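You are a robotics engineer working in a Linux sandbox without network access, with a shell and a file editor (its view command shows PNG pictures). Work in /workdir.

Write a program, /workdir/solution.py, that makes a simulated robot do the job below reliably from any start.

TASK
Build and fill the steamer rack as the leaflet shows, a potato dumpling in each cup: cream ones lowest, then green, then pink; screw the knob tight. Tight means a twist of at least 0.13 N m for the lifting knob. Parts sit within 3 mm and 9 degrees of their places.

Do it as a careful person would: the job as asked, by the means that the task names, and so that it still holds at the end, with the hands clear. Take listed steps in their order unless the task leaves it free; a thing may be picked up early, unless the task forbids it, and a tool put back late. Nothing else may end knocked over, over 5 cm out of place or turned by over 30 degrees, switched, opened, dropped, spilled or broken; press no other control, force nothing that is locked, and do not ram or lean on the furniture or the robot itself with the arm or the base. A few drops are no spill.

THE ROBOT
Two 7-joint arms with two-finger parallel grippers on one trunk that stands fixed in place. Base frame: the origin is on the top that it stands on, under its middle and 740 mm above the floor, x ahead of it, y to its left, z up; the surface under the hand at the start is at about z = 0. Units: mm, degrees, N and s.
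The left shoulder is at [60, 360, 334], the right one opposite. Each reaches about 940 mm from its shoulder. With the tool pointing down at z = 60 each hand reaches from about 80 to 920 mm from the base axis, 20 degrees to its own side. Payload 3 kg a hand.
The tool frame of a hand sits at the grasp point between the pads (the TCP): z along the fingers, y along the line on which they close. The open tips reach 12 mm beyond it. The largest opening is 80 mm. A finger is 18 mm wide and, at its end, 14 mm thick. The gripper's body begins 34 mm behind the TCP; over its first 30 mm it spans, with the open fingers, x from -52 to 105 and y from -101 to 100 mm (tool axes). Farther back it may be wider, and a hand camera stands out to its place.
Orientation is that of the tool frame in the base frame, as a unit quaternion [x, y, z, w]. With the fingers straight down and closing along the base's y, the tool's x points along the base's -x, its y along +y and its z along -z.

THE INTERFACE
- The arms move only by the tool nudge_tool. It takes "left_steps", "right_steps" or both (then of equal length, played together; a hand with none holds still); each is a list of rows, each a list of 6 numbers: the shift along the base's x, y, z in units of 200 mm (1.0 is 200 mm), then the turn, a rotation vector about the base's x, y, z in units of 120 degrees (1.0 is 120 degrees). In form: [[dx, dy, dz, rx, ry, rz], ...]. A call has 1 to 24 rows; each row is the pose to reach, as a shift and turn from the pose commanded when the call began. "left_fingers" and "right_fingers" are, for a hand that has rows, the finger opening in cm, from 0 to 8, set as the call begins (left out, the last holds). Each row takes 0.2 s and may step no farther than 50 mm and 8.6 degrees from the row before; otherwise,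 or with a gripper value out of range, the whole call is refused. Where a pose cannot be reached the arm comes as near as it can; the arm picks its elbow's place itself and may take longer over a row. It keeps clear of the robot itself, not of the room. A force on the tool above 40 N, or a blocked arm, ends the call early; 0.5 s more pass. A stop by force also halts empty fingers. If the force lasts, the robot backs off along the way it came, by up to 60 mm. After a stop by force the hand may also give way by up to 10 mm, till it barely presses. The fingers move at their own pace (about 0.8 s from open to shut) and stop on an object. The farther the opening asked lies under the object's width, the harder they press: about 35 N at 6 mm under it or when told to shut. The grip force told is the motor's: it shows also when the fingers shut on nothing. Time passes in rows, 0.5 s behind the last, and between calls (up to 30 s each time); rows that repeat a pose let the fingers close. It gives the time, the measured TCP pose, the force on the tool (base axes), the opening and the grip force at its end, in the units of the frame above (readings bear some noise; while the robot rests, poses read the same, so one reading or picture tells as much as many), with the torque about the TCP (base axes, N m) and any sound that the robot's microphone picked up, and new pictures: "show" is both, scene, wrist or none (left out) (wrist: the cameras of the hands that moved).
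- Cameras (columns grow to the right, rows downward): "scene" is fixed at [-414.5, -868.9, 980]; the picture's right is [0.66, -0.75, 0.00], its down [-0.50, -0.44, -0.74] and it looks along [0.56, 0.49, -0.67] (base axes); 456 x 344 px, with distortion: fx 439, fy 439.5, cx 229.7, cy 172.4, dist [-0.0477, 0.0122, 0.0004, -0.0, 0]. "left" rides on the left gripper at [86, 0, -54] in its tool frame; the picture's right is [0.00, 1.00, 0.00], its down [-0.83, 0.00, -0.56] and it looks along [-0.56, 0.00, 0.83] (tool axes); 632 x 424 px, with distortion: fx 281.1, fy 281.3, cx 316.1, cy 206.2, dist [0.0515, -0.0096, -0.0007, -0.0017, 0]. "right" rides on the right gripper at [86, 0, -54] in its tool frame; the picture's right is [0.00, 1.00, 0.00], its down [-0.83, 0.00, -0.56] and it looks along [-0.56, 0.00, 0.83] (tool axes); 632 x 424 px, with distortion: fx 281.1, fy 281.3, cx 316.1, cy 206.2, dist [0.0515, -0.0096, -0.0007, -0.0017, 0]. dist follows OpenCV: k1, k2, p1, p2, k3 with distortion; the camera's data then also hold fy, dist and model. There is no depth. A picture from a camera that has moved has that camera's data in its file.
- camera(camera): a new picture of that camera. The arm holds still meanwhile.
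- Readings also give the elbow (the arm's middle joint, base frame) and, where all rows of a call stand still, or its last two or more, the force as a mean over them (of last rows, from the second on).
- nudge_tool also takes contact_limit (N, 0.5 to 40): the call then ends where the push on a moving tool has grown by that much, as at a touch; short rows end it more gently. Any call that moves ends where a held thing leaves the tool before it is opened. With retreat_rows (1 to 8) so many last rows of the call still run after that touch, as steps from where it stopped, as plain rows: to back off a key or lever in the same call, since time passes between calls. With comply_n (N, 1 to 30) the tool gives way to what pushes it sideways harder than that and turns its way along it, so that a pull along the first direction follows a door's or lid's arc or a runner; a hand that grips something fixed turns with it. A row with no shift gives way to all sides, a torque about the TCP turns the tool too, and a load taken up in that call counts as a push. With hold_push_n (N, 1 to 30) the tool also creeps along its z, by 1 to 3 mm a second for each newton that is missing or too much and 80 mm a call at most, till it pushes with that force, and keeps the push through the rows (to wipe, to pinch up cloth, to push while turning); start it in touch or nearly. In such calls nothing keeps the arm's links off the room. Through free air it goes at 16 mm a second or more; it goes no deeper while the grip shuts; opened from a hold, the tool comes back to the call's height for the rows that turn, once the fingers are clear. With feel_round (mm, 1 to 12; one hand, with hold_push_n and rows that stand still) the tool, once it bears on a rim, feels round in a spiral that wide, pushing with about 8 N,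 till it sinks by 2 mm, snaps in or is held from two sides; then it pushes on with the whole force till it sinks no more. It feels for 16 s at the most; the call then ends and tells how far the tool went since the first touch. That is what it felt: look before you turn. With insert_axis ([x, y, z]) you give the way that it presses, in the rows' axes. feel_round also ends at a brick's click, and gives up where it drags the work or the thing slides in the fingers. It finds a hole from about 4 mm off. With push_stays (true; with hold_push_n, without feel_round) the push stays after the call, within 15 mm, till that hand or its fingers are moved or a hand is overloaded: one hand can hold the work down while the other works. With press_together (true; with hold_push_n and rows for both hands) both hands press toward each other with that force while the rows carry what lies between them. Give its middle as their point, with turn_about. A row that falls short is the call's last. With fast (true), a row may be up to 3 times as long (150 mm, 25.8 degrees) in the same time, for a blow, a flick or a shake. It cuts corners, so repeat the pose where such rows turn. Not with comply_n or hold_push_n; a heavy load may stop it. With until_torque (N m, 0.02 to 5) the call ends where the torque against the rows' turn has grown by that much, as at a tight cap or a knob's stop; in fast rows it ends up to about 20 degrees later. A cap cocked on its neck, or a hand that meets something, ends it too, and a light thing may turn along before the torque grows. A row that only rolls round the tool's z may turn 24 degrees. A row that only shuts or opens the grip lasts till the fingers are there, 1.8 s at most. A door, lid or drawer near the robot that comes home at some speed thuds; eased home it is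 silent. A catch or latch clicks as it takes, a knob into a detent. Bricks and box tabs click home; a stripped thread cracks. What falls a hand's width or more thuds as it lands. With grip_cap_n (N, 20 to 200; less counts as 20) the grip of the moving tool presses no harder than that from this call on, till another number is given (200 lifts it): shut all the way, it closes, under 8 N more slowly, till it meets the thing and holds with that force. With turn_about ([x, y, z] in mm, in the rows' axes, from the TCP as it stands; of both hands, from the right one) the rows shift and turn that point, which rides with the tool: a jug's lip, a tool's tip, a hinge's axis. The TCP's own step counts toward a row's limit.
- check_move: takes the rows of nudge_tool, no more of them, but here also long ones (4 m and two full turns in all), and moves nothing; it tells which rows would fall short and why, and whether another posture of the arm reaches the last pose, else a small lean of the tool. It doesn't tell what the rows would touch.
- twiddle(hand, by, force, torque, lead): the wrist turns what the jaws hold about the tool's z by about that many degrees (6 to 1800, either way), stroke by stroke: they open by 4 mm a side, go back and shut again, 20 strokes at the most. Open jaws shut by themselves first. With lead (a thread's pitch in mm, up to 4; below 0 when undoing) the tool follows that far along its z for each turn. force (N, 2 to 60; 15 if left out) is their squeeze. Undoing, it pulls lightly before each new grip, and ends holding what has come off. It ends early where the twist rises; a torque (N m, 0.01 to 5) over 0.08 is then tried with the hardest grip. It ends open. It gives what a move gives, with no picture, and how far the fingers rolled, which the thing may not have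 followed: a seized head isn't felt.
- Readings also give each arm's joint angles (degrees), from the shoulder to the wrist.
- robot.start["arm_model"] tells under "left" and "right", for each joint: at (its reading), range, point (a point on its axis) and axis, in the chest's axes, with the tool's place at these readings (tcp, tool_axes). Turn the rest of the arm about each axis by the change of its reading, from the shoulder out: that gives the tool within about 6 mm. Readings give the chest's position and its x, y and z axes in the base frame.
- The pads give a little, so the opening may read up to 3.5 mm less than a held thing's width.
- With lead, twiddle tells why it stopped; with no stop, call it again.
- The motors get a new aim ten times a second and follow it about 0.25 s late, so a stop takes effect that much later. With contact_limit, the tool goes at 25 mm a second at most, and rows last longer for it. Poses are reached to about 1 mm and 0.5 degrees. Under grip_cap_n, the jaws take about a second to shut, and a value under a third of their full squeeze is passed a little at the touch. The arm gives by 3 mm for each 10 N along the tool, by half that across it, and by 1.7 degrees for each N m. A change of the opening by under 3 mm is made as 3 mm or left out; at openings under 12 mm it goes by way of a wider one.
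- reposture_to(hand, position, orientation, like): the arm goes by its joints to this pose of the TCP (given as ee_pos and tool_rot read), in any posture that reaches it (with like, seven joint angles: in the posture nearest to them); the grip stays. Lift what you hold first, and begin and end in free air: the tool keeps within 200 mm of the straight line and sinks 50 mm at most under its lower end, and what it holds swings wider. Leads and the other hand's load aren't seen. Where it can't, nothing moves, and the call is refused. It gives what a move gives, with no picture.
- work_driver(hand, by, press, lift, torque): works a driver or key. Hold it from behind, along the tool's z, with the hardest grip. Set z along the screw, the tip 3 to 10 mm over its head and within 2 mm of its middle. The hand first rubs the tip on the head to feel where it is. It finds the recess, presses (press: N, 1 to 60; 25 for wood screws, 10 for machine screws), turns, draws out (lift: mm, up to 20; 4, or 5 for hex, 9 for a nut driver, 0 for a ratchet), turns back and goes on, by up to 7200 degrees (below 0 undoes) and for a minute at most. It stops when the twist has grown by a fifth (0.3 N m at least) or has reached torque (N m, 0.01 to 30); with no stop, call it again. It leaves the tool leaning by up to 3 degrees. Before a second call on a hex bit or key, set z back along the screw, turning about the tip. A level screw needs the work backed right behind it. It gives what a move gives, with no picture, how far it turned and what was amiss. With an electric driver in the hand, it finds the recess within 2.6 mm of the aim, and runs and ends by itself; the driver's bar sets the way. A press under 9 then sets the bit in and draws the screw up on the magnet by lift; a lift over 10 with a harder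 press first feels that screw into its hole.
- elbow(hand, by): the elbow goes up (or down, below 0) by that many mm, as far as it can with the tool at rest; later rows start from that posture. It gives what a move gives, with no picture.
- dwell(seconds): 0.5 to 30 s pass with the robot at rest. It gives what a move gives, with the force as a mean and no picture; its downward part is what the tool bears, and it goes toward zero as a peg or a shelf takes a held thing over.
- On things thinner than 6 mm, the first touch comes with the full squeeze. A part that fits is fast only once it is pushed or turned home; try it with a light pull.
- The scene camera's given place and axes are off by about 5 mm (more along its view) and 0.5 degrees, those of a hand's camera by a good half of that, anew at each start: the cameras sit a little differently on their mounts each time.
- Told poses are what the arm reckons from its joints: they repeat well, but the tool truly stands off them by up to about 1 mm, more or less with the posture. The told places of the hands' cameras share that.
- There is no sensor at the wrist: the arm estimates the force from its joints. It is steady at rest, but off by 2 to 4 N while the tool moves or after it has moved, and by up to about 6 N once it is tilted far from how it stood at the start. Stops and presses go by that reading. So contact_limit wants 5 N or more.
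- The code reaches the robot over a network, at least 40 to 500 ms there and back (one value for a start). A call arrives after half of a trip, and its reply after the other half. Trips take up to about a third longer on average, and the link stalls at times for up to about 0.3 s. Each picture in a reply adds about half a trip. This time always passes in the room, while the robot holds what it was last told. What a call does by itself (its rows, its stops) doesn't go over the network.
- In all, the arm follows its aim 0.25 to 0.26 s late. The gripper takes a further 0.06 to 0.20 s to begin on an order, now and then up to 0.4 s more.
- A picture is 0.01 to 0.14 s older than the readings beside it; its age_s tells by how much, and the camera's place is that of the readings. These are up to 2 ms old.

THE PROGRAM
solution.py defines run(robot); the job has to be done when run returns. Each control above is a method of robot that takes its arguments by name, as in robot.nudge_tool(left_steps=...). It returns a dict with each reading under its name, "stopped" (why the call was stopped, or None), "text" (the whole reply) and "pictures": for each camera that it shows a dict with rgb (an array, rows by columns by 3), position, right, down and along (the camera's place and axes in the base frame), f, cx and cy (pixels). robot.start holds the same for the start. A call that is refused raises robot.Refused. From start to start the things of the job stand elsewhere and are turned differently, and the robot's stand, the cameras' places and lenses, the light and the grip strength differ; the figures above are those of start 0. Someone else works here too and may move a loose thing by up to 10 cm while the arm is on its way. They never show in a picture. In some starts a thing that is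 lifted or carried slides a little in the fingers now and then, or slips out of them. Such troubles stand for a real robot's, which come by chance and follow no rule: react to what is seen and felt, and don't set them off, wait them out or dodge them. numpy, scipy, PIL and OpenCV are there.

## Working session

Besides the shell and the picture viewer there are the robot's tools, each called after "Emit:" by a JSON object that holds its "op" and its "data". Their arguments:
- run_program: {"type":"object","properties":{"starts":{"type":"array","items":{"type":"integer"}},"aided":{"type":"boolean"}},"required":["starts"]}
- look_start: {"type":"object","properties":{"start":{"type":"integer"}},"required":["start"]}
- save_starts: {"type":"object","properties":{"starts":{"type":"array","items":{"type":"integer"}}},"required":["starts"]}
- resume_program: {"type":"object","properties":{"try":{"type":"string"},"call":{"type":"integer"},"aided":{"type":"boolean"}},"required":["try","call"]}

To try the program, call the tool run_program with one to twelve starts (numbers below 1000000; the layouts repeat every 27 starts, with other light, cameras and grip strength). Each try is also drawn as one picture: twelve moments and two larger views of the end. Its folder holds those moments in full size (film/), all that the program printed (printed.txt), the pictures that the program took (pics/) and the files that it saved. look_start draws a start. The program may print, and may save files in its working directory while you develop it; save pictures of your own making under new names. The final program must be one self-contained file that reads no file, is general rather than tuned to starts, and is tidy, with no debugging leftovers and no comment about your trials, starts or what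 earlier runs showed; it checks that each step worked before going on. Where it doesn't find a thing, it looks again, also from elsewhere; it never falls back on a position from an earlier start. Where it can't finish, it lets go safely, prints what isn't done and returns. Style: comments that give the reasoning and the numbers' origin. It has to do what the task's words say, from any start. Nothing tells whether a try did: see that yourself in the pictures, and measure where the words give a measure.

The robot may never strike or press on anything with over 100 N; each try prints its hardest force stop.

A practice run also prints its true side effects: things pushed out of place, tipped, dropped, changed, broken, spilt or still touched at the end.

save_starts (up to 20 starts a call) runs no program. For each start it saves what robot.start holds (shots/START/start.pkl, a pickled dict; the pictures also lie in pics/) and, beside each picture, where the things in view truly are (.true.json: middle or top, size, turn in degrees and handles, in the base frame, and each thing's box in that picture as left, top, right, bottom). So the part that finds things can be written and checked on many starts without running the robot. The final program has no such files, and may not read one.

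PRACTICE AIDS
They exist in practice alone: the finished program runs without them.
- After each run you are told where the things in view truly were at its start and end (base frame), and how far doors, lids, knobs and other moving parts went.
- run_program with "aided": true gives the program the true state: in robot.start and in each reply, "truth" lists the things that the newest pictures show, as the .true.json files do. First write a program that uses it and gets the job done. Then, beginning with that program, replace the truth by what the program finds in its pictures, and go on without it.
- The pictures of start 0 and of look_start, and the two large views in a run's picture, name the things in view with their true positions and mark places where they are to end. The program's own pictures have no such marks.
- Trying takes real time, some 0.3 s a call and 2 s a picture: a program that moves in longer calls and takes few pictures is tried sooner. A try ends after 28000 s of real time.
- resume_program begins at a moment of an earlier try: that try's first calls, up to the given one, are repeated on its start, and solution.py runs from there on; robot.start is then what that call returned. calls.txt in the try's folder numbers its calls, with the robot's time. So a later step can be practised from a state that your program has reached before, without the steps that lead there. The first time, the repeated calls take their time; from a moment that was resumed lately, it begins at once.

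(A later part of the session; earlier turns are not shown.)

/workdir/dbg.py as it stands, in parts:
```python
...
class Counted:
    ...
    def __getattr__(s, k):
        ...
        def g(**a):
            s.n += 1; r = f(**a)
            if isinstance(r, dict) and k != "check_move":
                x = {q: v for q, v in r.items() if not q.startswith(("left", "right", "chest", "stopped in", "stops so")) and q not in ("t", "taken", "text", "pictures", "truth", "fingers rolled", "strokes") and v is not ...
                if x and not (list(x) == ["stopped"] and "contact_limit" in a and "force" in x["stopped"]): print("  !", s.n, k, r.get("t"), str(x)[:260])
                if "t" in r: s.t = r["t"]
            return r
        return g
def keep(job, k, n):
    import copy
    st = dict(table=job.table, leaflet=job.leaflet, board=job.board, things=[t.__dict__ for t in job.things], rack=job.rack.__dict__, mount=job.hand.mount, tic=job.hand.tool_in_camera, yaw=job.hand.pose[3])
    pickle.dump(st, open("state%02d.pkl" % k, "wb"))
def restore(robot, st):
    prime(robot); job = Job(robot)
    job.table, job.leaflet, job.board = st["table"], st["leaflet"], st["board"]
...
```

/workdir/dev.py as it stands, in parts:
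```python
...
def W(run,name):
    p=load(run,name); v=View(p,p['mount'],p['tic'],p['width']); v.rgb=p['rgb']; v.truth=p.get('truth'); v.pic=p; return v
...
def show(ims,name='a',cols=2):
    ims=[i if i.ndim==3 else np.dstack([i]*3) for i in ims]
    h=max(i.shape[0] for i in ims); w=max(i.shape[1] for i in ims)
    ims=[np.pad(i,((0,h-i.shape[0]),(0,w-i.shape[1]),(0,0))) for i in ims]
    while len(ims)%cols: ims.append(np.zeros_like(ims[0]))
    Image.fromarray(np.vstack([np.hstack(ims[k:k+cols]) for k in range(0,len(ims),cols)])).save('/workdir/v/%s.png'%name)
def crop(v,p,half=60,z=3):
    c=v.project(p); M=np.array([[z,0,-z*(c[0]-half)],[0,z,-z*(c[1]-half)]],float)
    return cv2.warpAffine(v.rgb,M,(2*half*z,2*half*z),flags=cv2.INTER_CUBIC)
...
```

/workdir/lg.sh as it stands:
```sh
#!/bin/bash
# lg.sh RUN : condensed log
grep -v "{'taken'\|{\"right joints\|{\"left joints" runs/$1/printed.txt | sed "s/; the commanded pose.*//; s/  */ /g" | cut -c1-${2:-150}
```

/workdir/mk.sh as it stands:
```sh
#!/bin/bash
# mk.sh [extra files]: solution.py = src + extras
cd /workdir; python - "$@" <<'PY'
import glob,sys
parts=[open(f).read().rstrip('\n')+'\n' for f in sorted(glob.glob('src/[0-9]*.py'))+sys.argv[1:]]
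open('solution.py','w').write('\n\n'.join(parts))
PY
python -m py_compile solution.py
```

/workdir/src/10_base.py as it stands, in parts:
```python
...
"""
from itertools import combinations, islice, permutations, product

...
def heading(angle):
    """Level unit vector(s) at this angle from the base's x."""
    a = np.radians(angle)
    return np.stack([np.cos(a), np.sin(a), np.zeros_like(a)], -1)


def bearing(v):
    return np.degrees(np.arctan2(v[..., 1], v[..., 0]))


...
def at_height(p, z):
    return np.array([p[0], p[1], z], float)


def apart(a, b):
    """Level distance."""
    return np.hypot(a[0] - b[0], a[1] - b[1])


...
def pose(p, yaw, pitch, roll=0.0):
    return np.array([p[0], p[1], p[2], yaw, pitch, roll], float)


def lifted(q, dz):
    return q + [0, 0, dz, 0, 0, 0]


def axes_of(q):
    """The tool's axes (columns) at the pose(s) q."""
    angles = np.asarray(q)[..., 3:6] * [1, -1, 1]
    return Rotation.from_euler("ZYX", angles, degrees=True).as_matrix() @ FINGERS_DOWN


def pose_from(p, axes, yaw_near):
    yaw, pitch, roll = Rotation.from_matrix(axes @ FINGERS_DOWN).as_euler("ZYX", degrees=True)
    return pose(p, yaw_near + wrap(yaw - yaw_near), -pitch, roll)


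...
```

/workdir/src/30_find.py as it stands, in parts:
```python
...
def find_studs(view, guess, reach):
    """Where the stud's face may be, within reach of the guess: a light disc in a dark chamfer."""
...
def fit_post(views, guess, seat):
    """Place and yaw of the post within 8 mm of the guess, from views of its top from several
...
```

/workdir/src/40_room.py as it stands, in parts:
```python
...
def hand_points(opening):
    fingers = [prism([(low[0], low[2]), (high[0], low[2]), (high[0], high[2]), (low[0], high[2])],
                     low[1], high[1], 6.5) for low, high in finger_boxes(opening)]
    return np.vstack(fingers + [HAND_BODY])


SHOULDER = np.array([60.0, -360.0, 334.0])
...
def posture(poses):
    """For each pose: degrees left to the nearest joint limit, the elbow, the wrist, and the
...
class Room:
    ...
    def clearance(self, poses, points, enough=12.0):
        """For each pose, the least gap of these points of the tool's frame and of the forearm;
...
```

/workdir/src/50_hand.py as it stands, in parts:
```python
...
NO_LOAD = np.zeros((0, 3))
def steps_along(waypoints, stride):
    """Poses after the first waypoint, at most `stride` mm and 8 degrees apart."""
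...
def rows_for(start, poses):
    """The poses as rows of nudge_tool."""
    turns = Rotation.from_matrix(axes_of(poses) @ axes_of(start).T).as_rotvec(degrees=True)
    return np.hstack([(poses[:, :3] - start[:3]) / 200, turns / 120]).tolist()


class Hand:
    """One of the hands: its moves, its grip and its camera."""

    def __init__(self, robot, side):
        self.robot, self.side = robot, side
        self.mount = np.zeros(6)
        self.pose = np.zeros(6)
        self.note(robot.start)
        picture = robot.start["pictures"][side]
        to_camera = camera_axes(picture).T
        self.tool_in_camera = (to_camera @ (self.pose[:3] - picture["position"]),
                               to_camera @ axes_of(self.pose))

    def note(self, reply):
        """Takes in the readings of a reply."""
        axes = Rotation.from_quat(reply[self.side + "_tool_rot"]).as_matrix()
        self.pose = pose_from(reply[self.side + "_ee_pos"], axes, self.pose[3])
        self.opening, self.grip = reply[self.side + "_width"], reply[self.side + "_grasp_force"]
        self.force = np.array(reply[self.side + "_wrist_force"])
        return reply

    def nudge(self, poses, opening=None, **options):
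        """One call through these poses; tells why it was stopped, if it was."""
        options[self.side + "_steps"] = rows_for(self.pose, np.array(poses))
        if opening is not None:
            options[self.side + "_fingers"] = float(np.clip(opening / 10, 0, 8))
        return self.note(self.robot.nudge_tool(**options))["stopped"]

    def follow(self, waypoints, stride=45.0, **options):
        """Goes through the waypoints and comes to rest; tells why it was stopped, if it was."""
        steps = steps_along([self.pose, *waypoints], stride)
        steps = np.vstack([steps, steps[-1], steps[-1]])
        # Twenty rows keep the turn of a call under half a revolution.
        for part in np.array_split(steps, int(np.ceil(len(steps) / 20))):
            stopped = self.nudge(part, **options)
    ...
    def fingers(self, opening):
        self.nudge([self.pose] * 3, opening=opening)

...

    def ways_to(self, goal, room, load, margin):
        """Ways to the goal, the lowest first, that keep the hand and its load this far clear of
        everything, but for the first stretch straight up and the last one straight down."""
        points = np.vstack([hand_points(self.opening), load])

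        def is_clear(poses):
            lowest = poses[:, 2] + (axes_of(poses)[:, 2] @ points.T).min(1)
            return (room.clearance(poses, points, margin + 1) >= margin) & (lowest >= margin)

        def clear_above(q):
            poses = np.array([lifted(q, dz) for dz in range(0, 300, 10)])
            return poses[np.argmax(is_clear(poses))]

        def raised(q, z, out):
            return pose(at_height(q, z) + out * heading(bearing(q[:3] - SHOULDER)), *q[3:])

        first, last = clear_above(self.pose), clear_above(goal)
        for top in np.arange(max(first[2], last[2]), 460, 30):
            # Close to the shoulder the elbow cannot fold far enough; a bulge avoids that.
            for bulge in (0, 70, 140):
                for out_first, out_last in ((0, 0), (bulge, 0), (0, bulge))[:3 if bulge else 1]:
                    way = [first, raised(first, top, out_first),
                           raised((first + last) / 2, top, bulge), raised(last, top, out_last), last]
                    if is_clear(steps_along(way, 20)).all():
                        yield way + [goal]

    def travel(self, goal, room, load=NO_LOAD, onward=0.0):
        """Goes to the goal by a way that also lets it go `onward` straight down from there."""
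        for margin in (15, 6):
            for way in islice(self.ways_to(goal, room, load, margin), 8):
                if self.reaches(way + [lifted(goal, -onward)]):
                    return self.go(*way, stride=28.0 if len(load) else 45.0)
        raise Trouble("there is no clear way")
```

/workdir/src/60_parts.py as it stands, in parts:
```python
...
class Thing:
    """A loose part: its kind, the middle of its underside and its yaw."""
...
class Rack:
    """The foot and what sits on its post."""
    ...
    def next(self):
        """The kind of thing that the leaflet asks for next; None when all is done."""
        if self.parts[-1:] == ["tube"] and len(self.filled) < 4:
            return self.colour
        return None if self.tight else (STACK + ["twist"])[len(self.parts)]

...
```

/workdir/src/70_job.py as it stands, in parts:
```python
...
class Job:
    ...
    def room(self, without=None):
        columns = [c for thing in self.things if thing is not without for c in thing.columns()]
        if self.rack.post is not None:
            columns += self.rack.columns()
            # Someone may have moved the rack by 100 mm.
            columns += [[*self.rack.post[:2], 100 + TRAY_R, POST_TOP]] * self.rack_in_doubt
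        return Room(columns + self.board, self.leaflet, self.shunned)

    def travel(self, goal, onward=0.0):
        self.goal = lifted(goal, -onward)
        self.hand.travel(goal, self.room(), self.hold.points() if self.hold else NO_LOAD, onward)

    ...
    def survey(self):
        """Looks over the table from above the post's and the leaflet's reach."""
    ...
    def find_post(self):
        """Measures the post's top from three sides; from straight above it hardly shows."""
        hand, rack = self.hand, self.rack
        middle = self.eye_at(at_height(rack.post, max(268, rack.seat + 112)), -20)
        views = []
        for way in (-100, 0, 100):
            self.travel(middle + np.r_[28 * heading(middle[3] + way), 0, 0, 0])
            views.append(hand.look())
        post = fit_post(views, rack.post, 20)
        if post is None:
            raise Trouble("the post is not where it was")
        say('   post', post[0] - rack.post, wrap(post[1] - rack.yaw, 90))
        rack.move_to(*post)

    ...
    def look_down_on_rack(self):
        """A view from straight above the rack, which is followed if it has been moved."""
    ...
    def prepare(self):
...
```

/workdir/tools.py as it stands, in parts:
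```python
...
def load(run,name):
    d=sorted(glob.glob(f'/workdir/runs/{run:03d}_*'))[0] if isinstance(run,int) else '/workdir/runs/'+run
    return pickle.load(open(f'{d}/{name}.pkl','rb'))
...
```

```bash
cd /workdir; cat >> dev.py <<'E'
def offline(run,k,pic,yaw=None):
    """A Job without a robot, at state k, with the hand where it took this picture."""
    st=pickle.load(open('/workdir/runs/%s/state%02d.pkl'%(run,k),'rb')); job=Job.__new__(Job)
    job.table,job.leaflet,job.board=st['table'],st['leaflet'],st['board']; job.shunned=[]; job.rack_in_doubt=False; job.hold=None
    job.things=[Thing(**t) for t in st['things']]; job.rack=Rack(); job.rack.__dict__.update(st['rack'])
    h=job.hand=Hand.__new__(Hand); h.mount,h.tool_in_camera=st['mount'],st['tic']; v=W(run,pic)
    h.pose=pose_from(v.tcp,v.tool_axes,st['yaw'] if yaw is None else yaw); h.opening=v.pic['width']
    return job
E
cat > t10.py <<'E'
from dev import *
job=offline('028_start30',27,'146'); h=job.hand; h.opening=52; print(h.pose)
goal=np.array([329.4,-366.64,65,50,-25,0])
way=next(h.ways_to(goal,job.room(),NO_LOAD,15)); print(np.array(way))
st=steps_along([h.pose,*way],45); sp,e,w,s=posture(st); post=np.array([377,-204.3,189])
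for k,q in enumerate(st):
    f=np.linspace(w[k],e[k],9)[:5]
    print(k,q[:5].round(0),sp[k].round(0),'w',w[k].round(0),'e',e[k].round(0),[int(np.linalg.norm(f+a*s[k]-post,axis=1).min()) for a in (0,70)])
E
python t10.py
```

```text
[ 359.22 -248.47  145.02  -70.2   -24.65    0.13]
[[ 359.22 -248.47  145.02  -70.2   -24.65    0.13]
 [ 359.22 -248.47  145.02  -70.2   -24.65    0.13]
 [ 481.99 -282.16  145.02  -10.1   -24.82    0.07]
 [ 469.36 -370.09  145.02   50.    -25.      0.  ]
 [ 329.4  -366.64   75.     50.    -25.      0.  ]
 [ 329.4  -366.64   65.     50.    -25.      0.  ]]
0 [ 375. -253.  145.  -63.  -25.] 11.0 w [ 333. -307.  359.] e [  86. -362.  660.] [203, 195]
1 [ 390. -257.  145.  -55.  -25.] 11.0 w [ 358. -310.  361.] e [ 105. -362.  657.] [202, 195]
2 [ 405. -261.  145.  -48.  -25.] 11.0 w [ 381. -312.  363.] e [ 123. -362.  654.] [204, 196]
3 [ 421. -265.  145.  -40.  -25.] 11.0 w [ 405. -313.  364.] e [ 140. -362.  651.] [208, 199]
4 [ 436. -270.  145.  -33.  -25.] 11.0 w [ 428. -307.  367.] e [ 154. -337.  646.] [211, 203]
5 [ 451. -274.  145.  -25.  -25.] 11.0 w [ 449. -306.  368.] e [ 169. -338.  641.] [217, 207]
6 [ 467. -278.  145.  -18.  -25.] 11.0 w [ 469. -304.  368.] e [ 183. -339.  636.] [224, 212]
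7 [ 482. -282.  145.  -10.  -25.] 11.0 w [ 487. -302.  369.] e [ 197. -341.  630.] [232, 217]
8 [ 480. -293.  145.   -3.  -25.] 11.0 w [ 488. -306.  369.] e [ 197. -350.  630.] [234, 214]
9 [ 479. -304.  145.    5.  -25.] 11.0 w [ 486. -304.  370.] e [ 194. -333.  631.] [233, 210]
10 [ 477. -315.  145.   12.  -25.] 11.0 w [ 483. -308.  370.] e [ 193. -342.  632.] [233, 205]
11 [ 476. -326.  145.   20.  -25.] 11.0 w [ 479. -312.  369.] e [ 191. -350.  633.] [233, 200]
12 [ 474. -337.  145.   27.  -25.] 11.0 w [ 472. -311.  368.] e [ 185. -333.  635.] [229, 192]
13 [ 473. -348.  145.   35.  -25.] 11.0 w [ 465. -316.  368.] e [ 181. -342.  637.] [228, 187]
14 [ 471. -359.  145.   42.  -25.] 11.0 w [ 458. -323.  367.] e [ 176. -350.  639.] [228, 183]
15 [ 469. -370.  145.   50.  -25.] 11.0 w [ 449. -330.  365.] e [ 170. -358.  641.] [228, 179]
16 [ 434. -369.  128.   50.  -25.] 11.0 w [ 414. -330.  348.] e [ 158. -345.  645.] [205, 158]
17 [ 399. -368.  110.   50.  -25.] 11.0 w [ 381. -334.  332.] e [ 150. -354.  648.] [192, 150]
18 [ 364. -368.   93.   50.  -25.] 11.0 w [ 349. -339.  315.] e [ 145. -360.  649.] [186, 152]
19 [ 329. -367.   75.   50.  -25.] 8.0 w [ 314. -338.  298.] e [ 141. -340.  650.] [183, 158]
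20 [ 329. -367.   65.   50.  -25.] 9.0 w [ 318. -343.  288.] e [ 156. -352.  646.] [180, 157]
```

```bash
cd /workdir; python - <<'E'
s=open('src/70_job.py').read()
s=s.replace("post = fit_post(views, rack.post, 20)","post = fit_post(views, rack.post, rack.seat)")
open('src/70_job.py','w').write(s)
s=open('dbg.py').read()
s=s.replace('''                if "t" in r: s.t = r["t"]
''','''                if "t" in r: s.t = r["t"]
                if "right_elbow" in r:
                    s.last = r
                    open("arm.txt", "a").write(" ".join("%.3f" % v for v in [s.n, s.t, *r["right_ee_pos"], *r["right_tool_rot"], *r["right_joint angles"], *r["right_elbow"], r["right_width"], r["right_grasp_force"], *r["right_wrist_force"]]) + "\\n")
            elif k == "check_move" and "fall short" in r["text"]: open("refused.txt", "a").write("%d %s\\n" % (s.n, r["text"][:700].replace("\\n", " ")))
''')
open('dbg.py','w').write(s)
E
cat > ex14.py <<'E'
def run(robot):
    robot=Counted(robot); job=Job(robot); job.prepare(); h=job.hand
    def rep(tag):
        r=robot.last; sp,e,w,s=posture(h.pose[None]); print(tag,robot.n,h.pose[:5].round(0),'q',np.round(r['right_joint angles']).astype(int),'e',np.round(r['right_elbow']),'model',e[0].round(0),sp.round(0))
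    def tv(q):
        try: job.travel(np.array(q+[0],float))
        except Trouble as t: print('TROUBLE',t)
        rep('at')
    h.fingers(52)
    tv([329.8,-365.5,65,-45,-25]); job.look_down_on_rack(); job.survey(); job.find_post()
    tv([302.6,-517.2,65,-20,-25]); h.fingers(36)
    tv([360.4,-248.4,225,-70,-25]); tv([360.4,-248.4,145,-70,-25]); h.fingers(52)
    way=np.array([[481.99,-282.16,145.02,-10.1,-24.82,0],[469.36,-370.09,145.02,50,-25,0],[329.4,-366.64,75,50,-25,0],[329.4,-366.64,65,50,-25,0]])
    for q in steps_along([h.pose,*way],45)[2::3]:
        print(h.follow([q])); rep('  way')
    job.look_down_on_rack(); job.survey(); job.find_post()
    tv([329.85,-365.7,68,-70,-25]); h.fingers(36)
    tv([332.7,-188.8,225,120,-25])
    tv([237,-479,68,-65,-25])
    tv([316.8,-180.8,225,120,-25])
E
./mk.sh dbg.py ex14.py
```

```text
(no output)
```

Emit:
{"op": "run_program", "data": {"starts": [30], "aided": true}}

```text
start 30: the program ran to its end; ended at 177 s after 128 calls; force stops 0; side effects: none; picture: runs/031_start30/film.png
truly, at the start (base frame, mm): steamer foot middle [379.0, -217.0, 94.0], turned -109.0 degrees; plain dumpling middle [392.0, -561.0, 25.0], turned -72.0 degrees; plain dumpling middle [324.0, -583.0, 25.0], turned -72.0 degrees; plain dumpling middle [214.0, -475.0, 25.0], turned -72.0 degrees; steamer tray middle [269.0, -16.0, 9.0], turned -88.0 degrees; spacer tube middle [175.0, -142.0, 14.0], turned -94.0 degrees; spinach dumpling middle [372.0, -496.0, 25.0], turned -72.0 degrees; spinach dumpling middle [330.0, -366.0, 25.0], turned -72.0 degrees; spinach dumpling middle [235.0, -540.0, 25.0], turned -72.0 degrees; spinach dumpling middle [303.0, -518.0, 25.0], turned -72.0 degrees; steamer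 tray middle [463.0, -27.0, 9.0], turned -95.0 degrees; spacer tube middle [245.0, -140.0, 14.0], turned -121.0 degrees; beet dumpling middle [282.0, -453.0, 25.0], turned -72.0 degrees; beet dumpling middle [351.0, -431.0, 25.0], turned -72.0 degrees; beet dumpling middle [193.0, -410.0, 25.0], turned -72.0 degrees; beet dumpling middle [262.0, -388.0, 25.0], turned -72.0 degrees
truly, at the end (base frame, mm): steamer foot middle [379.0, -217.0, 94.0], turned -109.0 degrees; plain dumpling middle [392.0, -561.0, 25.0], turned -72.0 degrees; plain dumpling middle [214.0, -475.0, 25.0], turned -72.0 degrees; steamer tray middle [269.0, -16.0, 9.0], turned -88.0 degrees; spacer tube middle [175.0, -142.0, 14.0], turned -94.0 degrees; spinach dumpling middle [372.0, -496.0, 25.0], turned -72.0 degrees; spinach dumpling middle [330.0, -366.0, 25.0], turned -72.0 degrees; spinach dumpling middle [235.0, -540.0, 25.0], turned -72.0 degrees; spinach dumpling middle [303.0, -518.0, 25.0], turned -72.0 degrees; steamer tray middle [463.0, -27.0, 9.0], turned -95.0 degrees; spacer tube middle [245.0, -140.0, 14.0], turned -121.0 degrees; beet dumpling middle [282.0, -453.0, 25.0], turned -72.0 degrees; beet dumpling middle [351.0, -431.0, 25.0], turned -72.0 degrees; beet dumpling middle [193.0, -410.0, 25.0], turned -72.0 degrees; beet dumpling middle [262.0, -388.0, 25.0], turned -72.0 degrees; steamer tray middle [243.0, 205.0, 9.0], turned -88.0 degrees
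   alone [0.5 0.  0.5]
   post [-1.5 -0.8  0. ] -19.36
at 31 [ 329. -366.   65.  -45.  -25.] q [-12   3   6 164  27  36  14] e [ 158. -372.  645.] model [ 156. -383.  645.] [9.]
   alone [0.5  0.   0.71]
   post [-0.4  0.4  0. ] 0.19
at 56 [ 303. -517.   65.  -20.  -25.] q [-25   6  -6 159  -6  40  -6] e [ 161. -417.  639.] model [ 157. -423.  639.] [11.]
at 59 [ 361. -249.  225.  -70.  -25.] q [ -6 -29  16 163  40  58  53] e [ -20. -328.  649.] model [ -13. -382.  652.] [10.]
at 61 [ 360. -248.  145.  -70.  -25.] q [ -4 -14  18 165  47  41  44] e [  62. -335.  660.] model [  67. -363.  661.] [8.]
None
  way 63 [ 406. -261.  145.  -48.  -25.] q [ -7  -4  16 153  29  48  33] e [ 122. -345.  654.] model [ 125. -361.  654.] [11.]
None
  way 64 [ 451. -274.  145.  -25.  -25.] q [ -8   5  15 141  15  55  22] e [ 170. -353.  641.] model [ 169. -341.  641.] [11.]
None
  way 65 [ 480. -293.  145.   -3.  -25.] q [ -7  11  15 133   2  61  10] e [ 199. -356.  630.] model [ 198. -347.  630.] [11.]
None
  way 66 [ 476. -326.  145.   20.  -25.] q [ -8   9  14 135  -9  61  -7] e [ 192. -357.  633.] model [ 191. -351.  633.] [11.]
None
  way 67 [ 471. -359.  145.   43.  -25.] q [ -8   6  14 140 -20  56 -23] e [ 176. -357.  639.] model [ 175. -352.  639.] [11.]
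None
  way 68 [ 399. -368.  110.   50.  -25.] q [ -9   1  13 154 -25  46 -24] e [ 150. -354.  648.] model [ 150. -354.  648.] [11.]
None
  way 69 [ 329. -367.   64.   50.  -25.] q [ -9   3  12 165 -34  34 -15] e [ 156. -357.  646.] model [ 156. -351.  646.] [9.]
   alone [0. 0. 0.]
   post [-0.4  0.4  0. ] 0.21
at 93 [ 330. -366.   68.  -70.  -25.] q [-16   1   9 167  45  32  20] e [ 146. -371.  649.] model [ 146. -371.  649.] [7.]
TROUBLE there is no clear way
at 110 [ 330. -366.   68.  -70.  -25.] q [-16   1   9 167  45  32  20] e [ 146. -371.  649.] model [ 146. -371.  649.] [7.]
at 112 [ 237. -479.   68.  -65.  -25.] q [-33  -3  -5 173  19  35   9] e [ 109. -401.  654.] model [ 214. -235.  593.] [5.]
TROUBLE there is no clear way
at 128 [ 237. -479.   68.  -65.  -25.] q [-33  -3  -5 173  19  35   9] e [ 109. -401.  654.] model [ 214. -235.  593.] [5.]
```

```bash
cd /workdir; cut -c1-520 runs/031_start30/refused.txt | sed -n '1p;3p;8p;17p;24p'; cat > t10.py <<'E'
from dev import *
job=offline('028_start30',27,'146'); h=job.hand; h.opening=36; h.pose=np.array([330,-366,68,-70,-25,0.])
for way in islice(h.ways_to(np.array([332.7,-188.8,225,120,-25,0]),job.room(),NO_LOAD,15),8): print(np.array(way)[:,:4].round(0).astype(int).tolist())
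E
python t10.py
```

```text
95 right hand would fall short: row 23, 24 (row 23: joint 4 at its end (1 is at the shoulder); short by 5.0 mm and 130.0 degrees; another posture of the arm reaches the last pose)
97 right hand would fall short: row 23, 24 (row 23: joint 4 at its end (1 is at the shoulder); short by 6.0 mm and 117.0 degrees; another posture of the arm reaches the last pose)
102 right hand would fall short: row 22, 23, 24 (row 22: joint 2, 4 at its end (1 is at the shoulder); short by 5.0 mm and 115.0 degrees; another posture of the arm reaches the last pose)
113 right hand would fall short: row 24 (row 24: joint 4 at its end (1 is at the shoulder); short by 4.0 mm and 128.0 degrees; another posture of the arm reaches the last pose)
120 right hand would fall short: row 23, 24 (row 23: joint 2, 4 at its end (1 is at the shoulder); short by 4.0 mm and 117.0 degrees; another posture of the arm reaches the last pose)
[[330, -366, 78, -70], [330, -366, 225, -70], [331, -277, 225, 25], [333, -189, 225, 120], [333, -189, 225, 120], [333, -189, 225, 120]]
[[330, -366, 78, -70], [330, -366, 225, -70], [398, -257, 225, 25], [333, -189, 225, 120], [333, -189, 225, 120], [333, -189, 225, 120]]
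[[330, -366, 78, -70], [400, -368, 225, -70], [398, -257, 225, 25], [333, -189, 225, 120], [333, -189, 225, 120], [333, -189, 225, 120]]
[[330, -366, 78, -70], [330, -366, 225, -70], [398, -257, 225, 25], [392, -152, 225, 120], [333, -189, 225, 120], [333, -189, 225, 120]]
[[330, -366, 78, -70], [330, -366, 225, -70], [465, -237, 225, 25], [333, -189, 225, 120], [333, -189, 225, 120], [333, -189, 225, 120]]
[[330, -366, 78, -70], [470, -369, 225, -70], [465, -237, 225, 25], [333, -189, 225, 120], [333, -189, 225, 120], [333, -189, 225, 120]]
[[330, -366, 78, -70], [330, -366, 225, -70], [465, -237, 225, 25], [451, -114, 225, 120], [333, -189, 225, 120], [333, -189, 225, 120]]
[[330, -366, 78, -70], [330, -366, 255, -70], [331, -277, 255, 25], [333, -189, 255, 120], [333, -189, 225, 120], [333, -189, 225, 120]]
```

```bash
cd /workdir; ./lg.sh 028_start53 220 | tail -22; tail -22 runs/028_start53/calls.txt | cut -c1-60 | tr '\n' ';'
```

```text
 cup pink 1.59
# 20 lid call 527 pic 132 t 841.3 cpu 68
 post [-0.01 0.25 0. ] -0.68
 seen lid [563.59 168.4 12. ] [ 0.65 -0.1 12. ] 84.2
 grip [563.59 168.4 19.5 110. -35. 0. ] [ 0.61 -0.2 -0.3 ] 24.1 41.1
 square 2.74
 in hand [0.9 0. 0. ] [0. 0. 0.39]
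 lowest [ 377.87 -184.04 181.2 53.78 -34.77 -0.04] 0
 ! 547 nudge_tool 865.9 {'stopped': 'stopped in row 5 (right hand): the held thing left the tool
Looking again: a move was cut short: stopped in row 5 (right hand): the held thing left the tool
# 21 lid call 547 pic 137 t 865.9 cpu 70
Looking again: there is no clear way
# 22 lid call 548 pic 137 t 867.7 cpu 71
Looking again: there is no clear way
# 23 lid call 548 pic 137 t 867.7 cpu 72
Looking again: there is no clear way
# 24 lid call 548 pic 137 t 867.7 cpu 73
Looking again: there is no clear way
# 25 lid call 548 pic 137 t 867.7 cpu 74
Looking again: there is no clear way
# 26 lid call 548 pic 137 t 867.7 cpu 75
Not done: the leaflet's steps from the lid on.
528 842.1 s check_move;529 844.3 s nudge_tool;530 844.5 s camera;531 844.9 s check_move;532 846.6 s nudge_tool;533 846.9 s camera;534 847.3 s check_move;535 849.0 s nudge_tool;536 849.2 s camera;537 851.5 s nudge_tool;538 851.9 s check_move;539 855.5 s nudge_tool;540 855.8 s camera;541 857.7 s nudge_tool;542 860.0 s nudge_tool;543 861.7 s nudge_tool;544 863.6 s nudge_tool;545 863.9 s camera;546 864.3 s check_move;547 865.9 s nudge_tool;548 867.7 s nudge_tool;549 876.1 s nudge_tool;
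```

```bash
cd /workdir
cat > t10.py <<'E'
from dev import *
ims=[]
for run in ('022_start29','028_start30','028_start38','028_start53'):
    posts=[pickle.load(open(f,'rb'))['rack']['post'] for f in sorted(glob.glob('runs/%s/state*.pkl'%run))]; post=posts[3]
    for f in sorted(glob.glob('runs/%s/[0-9][0-9][0-9].pkl' % run)):
        v=W(run,os.path.basename(f)[:-4])
        if 19<v.pic['width']<27 and apart(v.tcp,post)<8 and 194<v.tcp[2]<203:
            st=find_studs(v,post,2.5); print(run,f[-7:-4],v.tcp[2].round(0),[(s-post)[:2] for s in st])
            ims.append(crop(v,at_height(post,189),30,4))
show(ims,cols=7)
E
python t10.py
```

```text
022_start29 021 201.0 [array([-0.05,  0.07])]
022_start29 027 199.0 [array([0., 0.])]
022_start29 057 201.0 [array([-0.03,  0.23]), array([1.85, 1.4 ])]
022_start29 063 201.0 [array([-0.14,  0.25])]
022_start29 092 200.0 [array([-0.09,  0.21])]
022_start29 102 200.0 [array([-0.08,  0.03])]
022_start29 131 198.0 [array([-0.03,  0.11])]
028_start30 021 198.0 [array([0.26, 0.07])]
028_start30 027 197.0 [array([0.  , 0.01])]
028_start30 115 199.0 [array([-0.02,  0.22])]
028_start30 121 198.0 [array([0.23, 0.22])]
028_start30 175 198.0 [array([-0.11, -0.  ])]
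028_start38 020 199.0 [array([0.26, 0.38])]
028_start38 026 198.0 [array([-0.  , -0.03])]
028_start53 029 198.0 [array([0.01, 0.02])]
028_start53 035 199.0 [array([ 0.01, -0.07])]
028_start53 066 202.0 [array([ 0.24, -0.03])]
028_start53 072 198.0 [array([-0.08,  0.02])]
028_start53 103 198.0 [array([0.01, 0.17])]
028_start53 109 197.0 [array([-0.  ,  0.03])]
```

View /workdir/v/a.png

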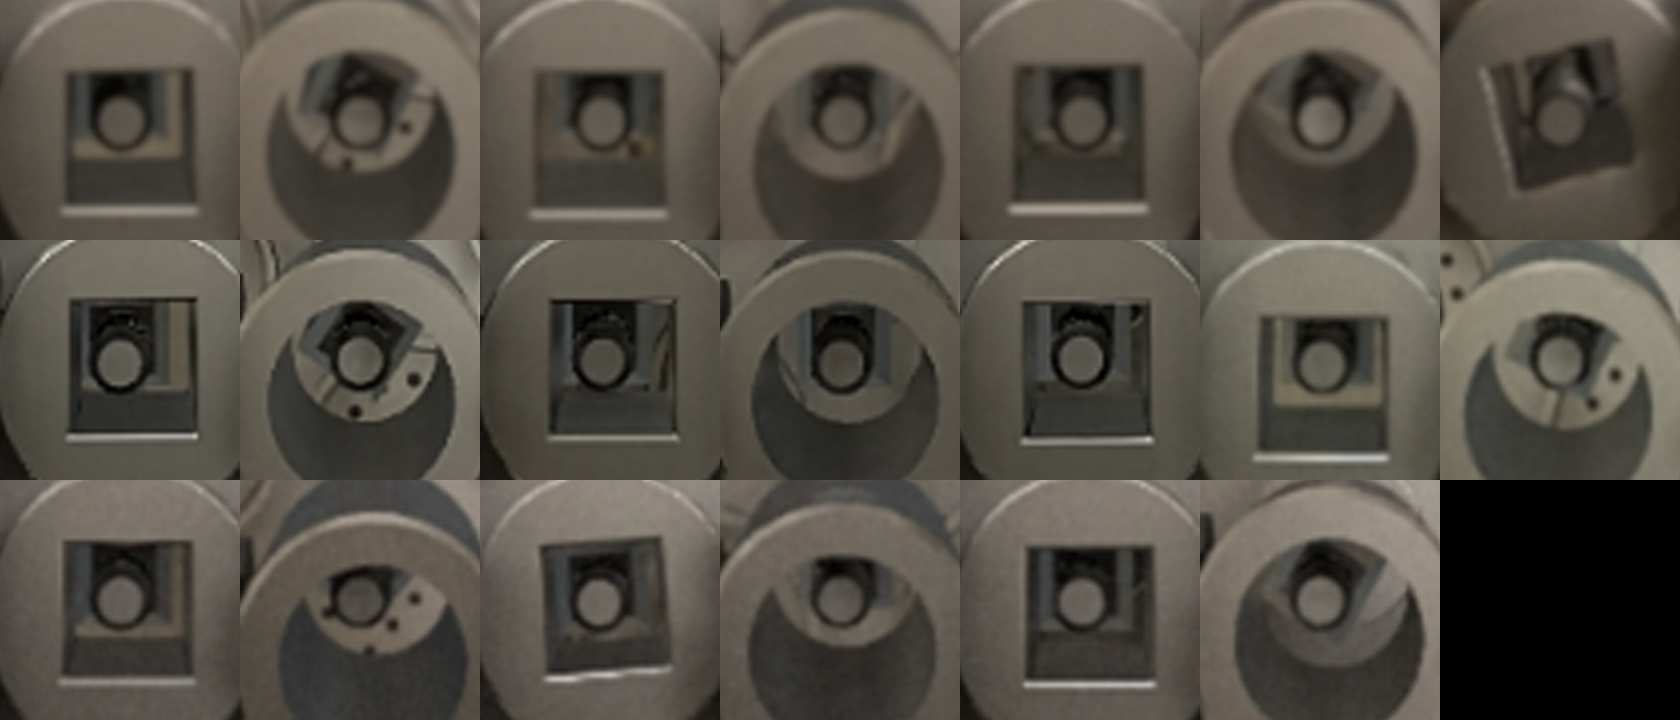

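```bash
cd /workdir; grep -h "held thing" runs/028_start53/printed.txt | head -2 | cut -c1-330; python - <<'E'
s=open('src/50_hand.py').read()
s=s.replace('''    turns = Rotation.from_matrix(axes_of(poses) @ axes_of(start).T).as_rotvec(degrees=True)
    return''','''    turns = Rotation.from_matrix(axes_of(poses) @ axes_of(start).T).as_rotvec(degrees=True)
    # Past half a revolution the turn goes on, and does not swing round the other way.
    for before, turn in zip(turns, turns[1:]):
        if np.linalg.norm(turn - before) > 180:
            turn *= 1 - 360 / np.linalg.norm(turn)
    return''')
s=s.replace('''    def __init__(self, robot, side):
        self.robot, self.side = robot, side
''','''    def __init__(self, robot, side, check_load=lambda: None):
        self.robot, self.side, self.check_load = robot, side, check_load
''')
s=s.replace('''        """One call through these poses; tells why it was stopped, if it was."""
        options[self.side + "_steps"] = rows_for(self.pose, np.array(poses))
        if opening is not None:
            options[self.side + "_fingers"] = float(np.clip(opening / 10, 0, 8))
        return self.note(self.robot.nudge_tool(**options))["stopped"]
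''','''        """One call through these poses; tells why it was stopped, if it was."""
        rows = {self.side + "_steps": rows_for(self.pose, np.array(poses))}
        if opening is not None:
            rows[self.side + "_fingers"] = float(np.clip(opening / 10, 0, 8))
        stopped = self.note(self.robot.nudge_tool(**rows, **options))["stopped"]
        if stopped and "held thing" in stopped:
            # A soft thing that gives way is reported as lost too; if it is not, the move goes on.
            self.check_load()
            rest = np.array(poses)[max(int(re.search(r"row (\\d+)", stopped)[1]) - 2, 0):]
            return self.follow(rest, **options)
        return stopped
''')
i=s.index('    def ways_to('); j=s.index('    def travel(')
s=s[:i]+'''    def ways_to(self, goal, room, load, margin):
        """Ways to the goal, the lowest first, that keep the hand and its load this far clear of
        everything, but for the first stretch straight up and the last one straight down."""
        points = np.vstack([hand_points(self.opening), load])

        def is_clear(poses):
            # Above 42 mm they also miss a loose thing that has been moved unseen.
            lowest = poses[:, 2] + (axes_of(poses)[:, 2] @ points.T).min(1)
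            return (room.clearance(poses, points, margin + 1) >= margin) & (lowest >= 42)

        def clear_above(q):
            poses = np.array([lifted(q, dz) for dz in range(0, 300, 10)])
            return poses[np.argmax(is_clear(poses))]

        def raised(q, z, out):
            return pose(at_height(q, z) + out * heading(bearing(q[:3] - SHOULDER)), *q[3:])

        first, last = clear_above(self.pose), clear_above(goal)
        # A bulge keeps the elbow off its limits: outward near the shoulder, inward far from it.
        bulges = [(0, 0, 0)] + [(a * size, size, b * size) for size in (70, -70, 140, -140)
                                for a, b in ((0, 0), (1, 0), (0, 1))]
        for top, outs in product(np.arange(max(first[2], last[2]), 460, 30), bulges):
            way = [first, *(raised(q, top, out)
                            for q, out in zip((first, (first + last) / 2, last), outs)), last]
            steps = steps_along(way, 20)
            if is_clear(steps[::4]).all() and is_clear(steps).all():
                yield way + [goal]

'''+s[j:]
open('src/50_hand.py','w').write(s)
s=open('src/10_base.py').read()
s=s.replace('from itertools import','import re\nfrom itertools import')
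open('src/10_base.py','w').write(s)
E
```

```text
  ! 161 nudge_tool 252.0 {'stopped': 'stopped in row 3 (right hand): the held thing left the tool; the commanded pose is now the measured one', "right joints allow a turn about the tool's z of": [190.0, -210.0], 'stopped in row 3 (right hand)': 'the held thing left the tool; the comma
  ! 202 nudge_tool 321.9 {'stopped': 'stopped in row 3 (right hand): the held thing left the tool; the commanded pose is now the measured one', "right joints allow a turn about the tool's z of": [120.0, -250.0], 'stopped in row 3 (right hand)': 'the held thing left the tool; the comma
```

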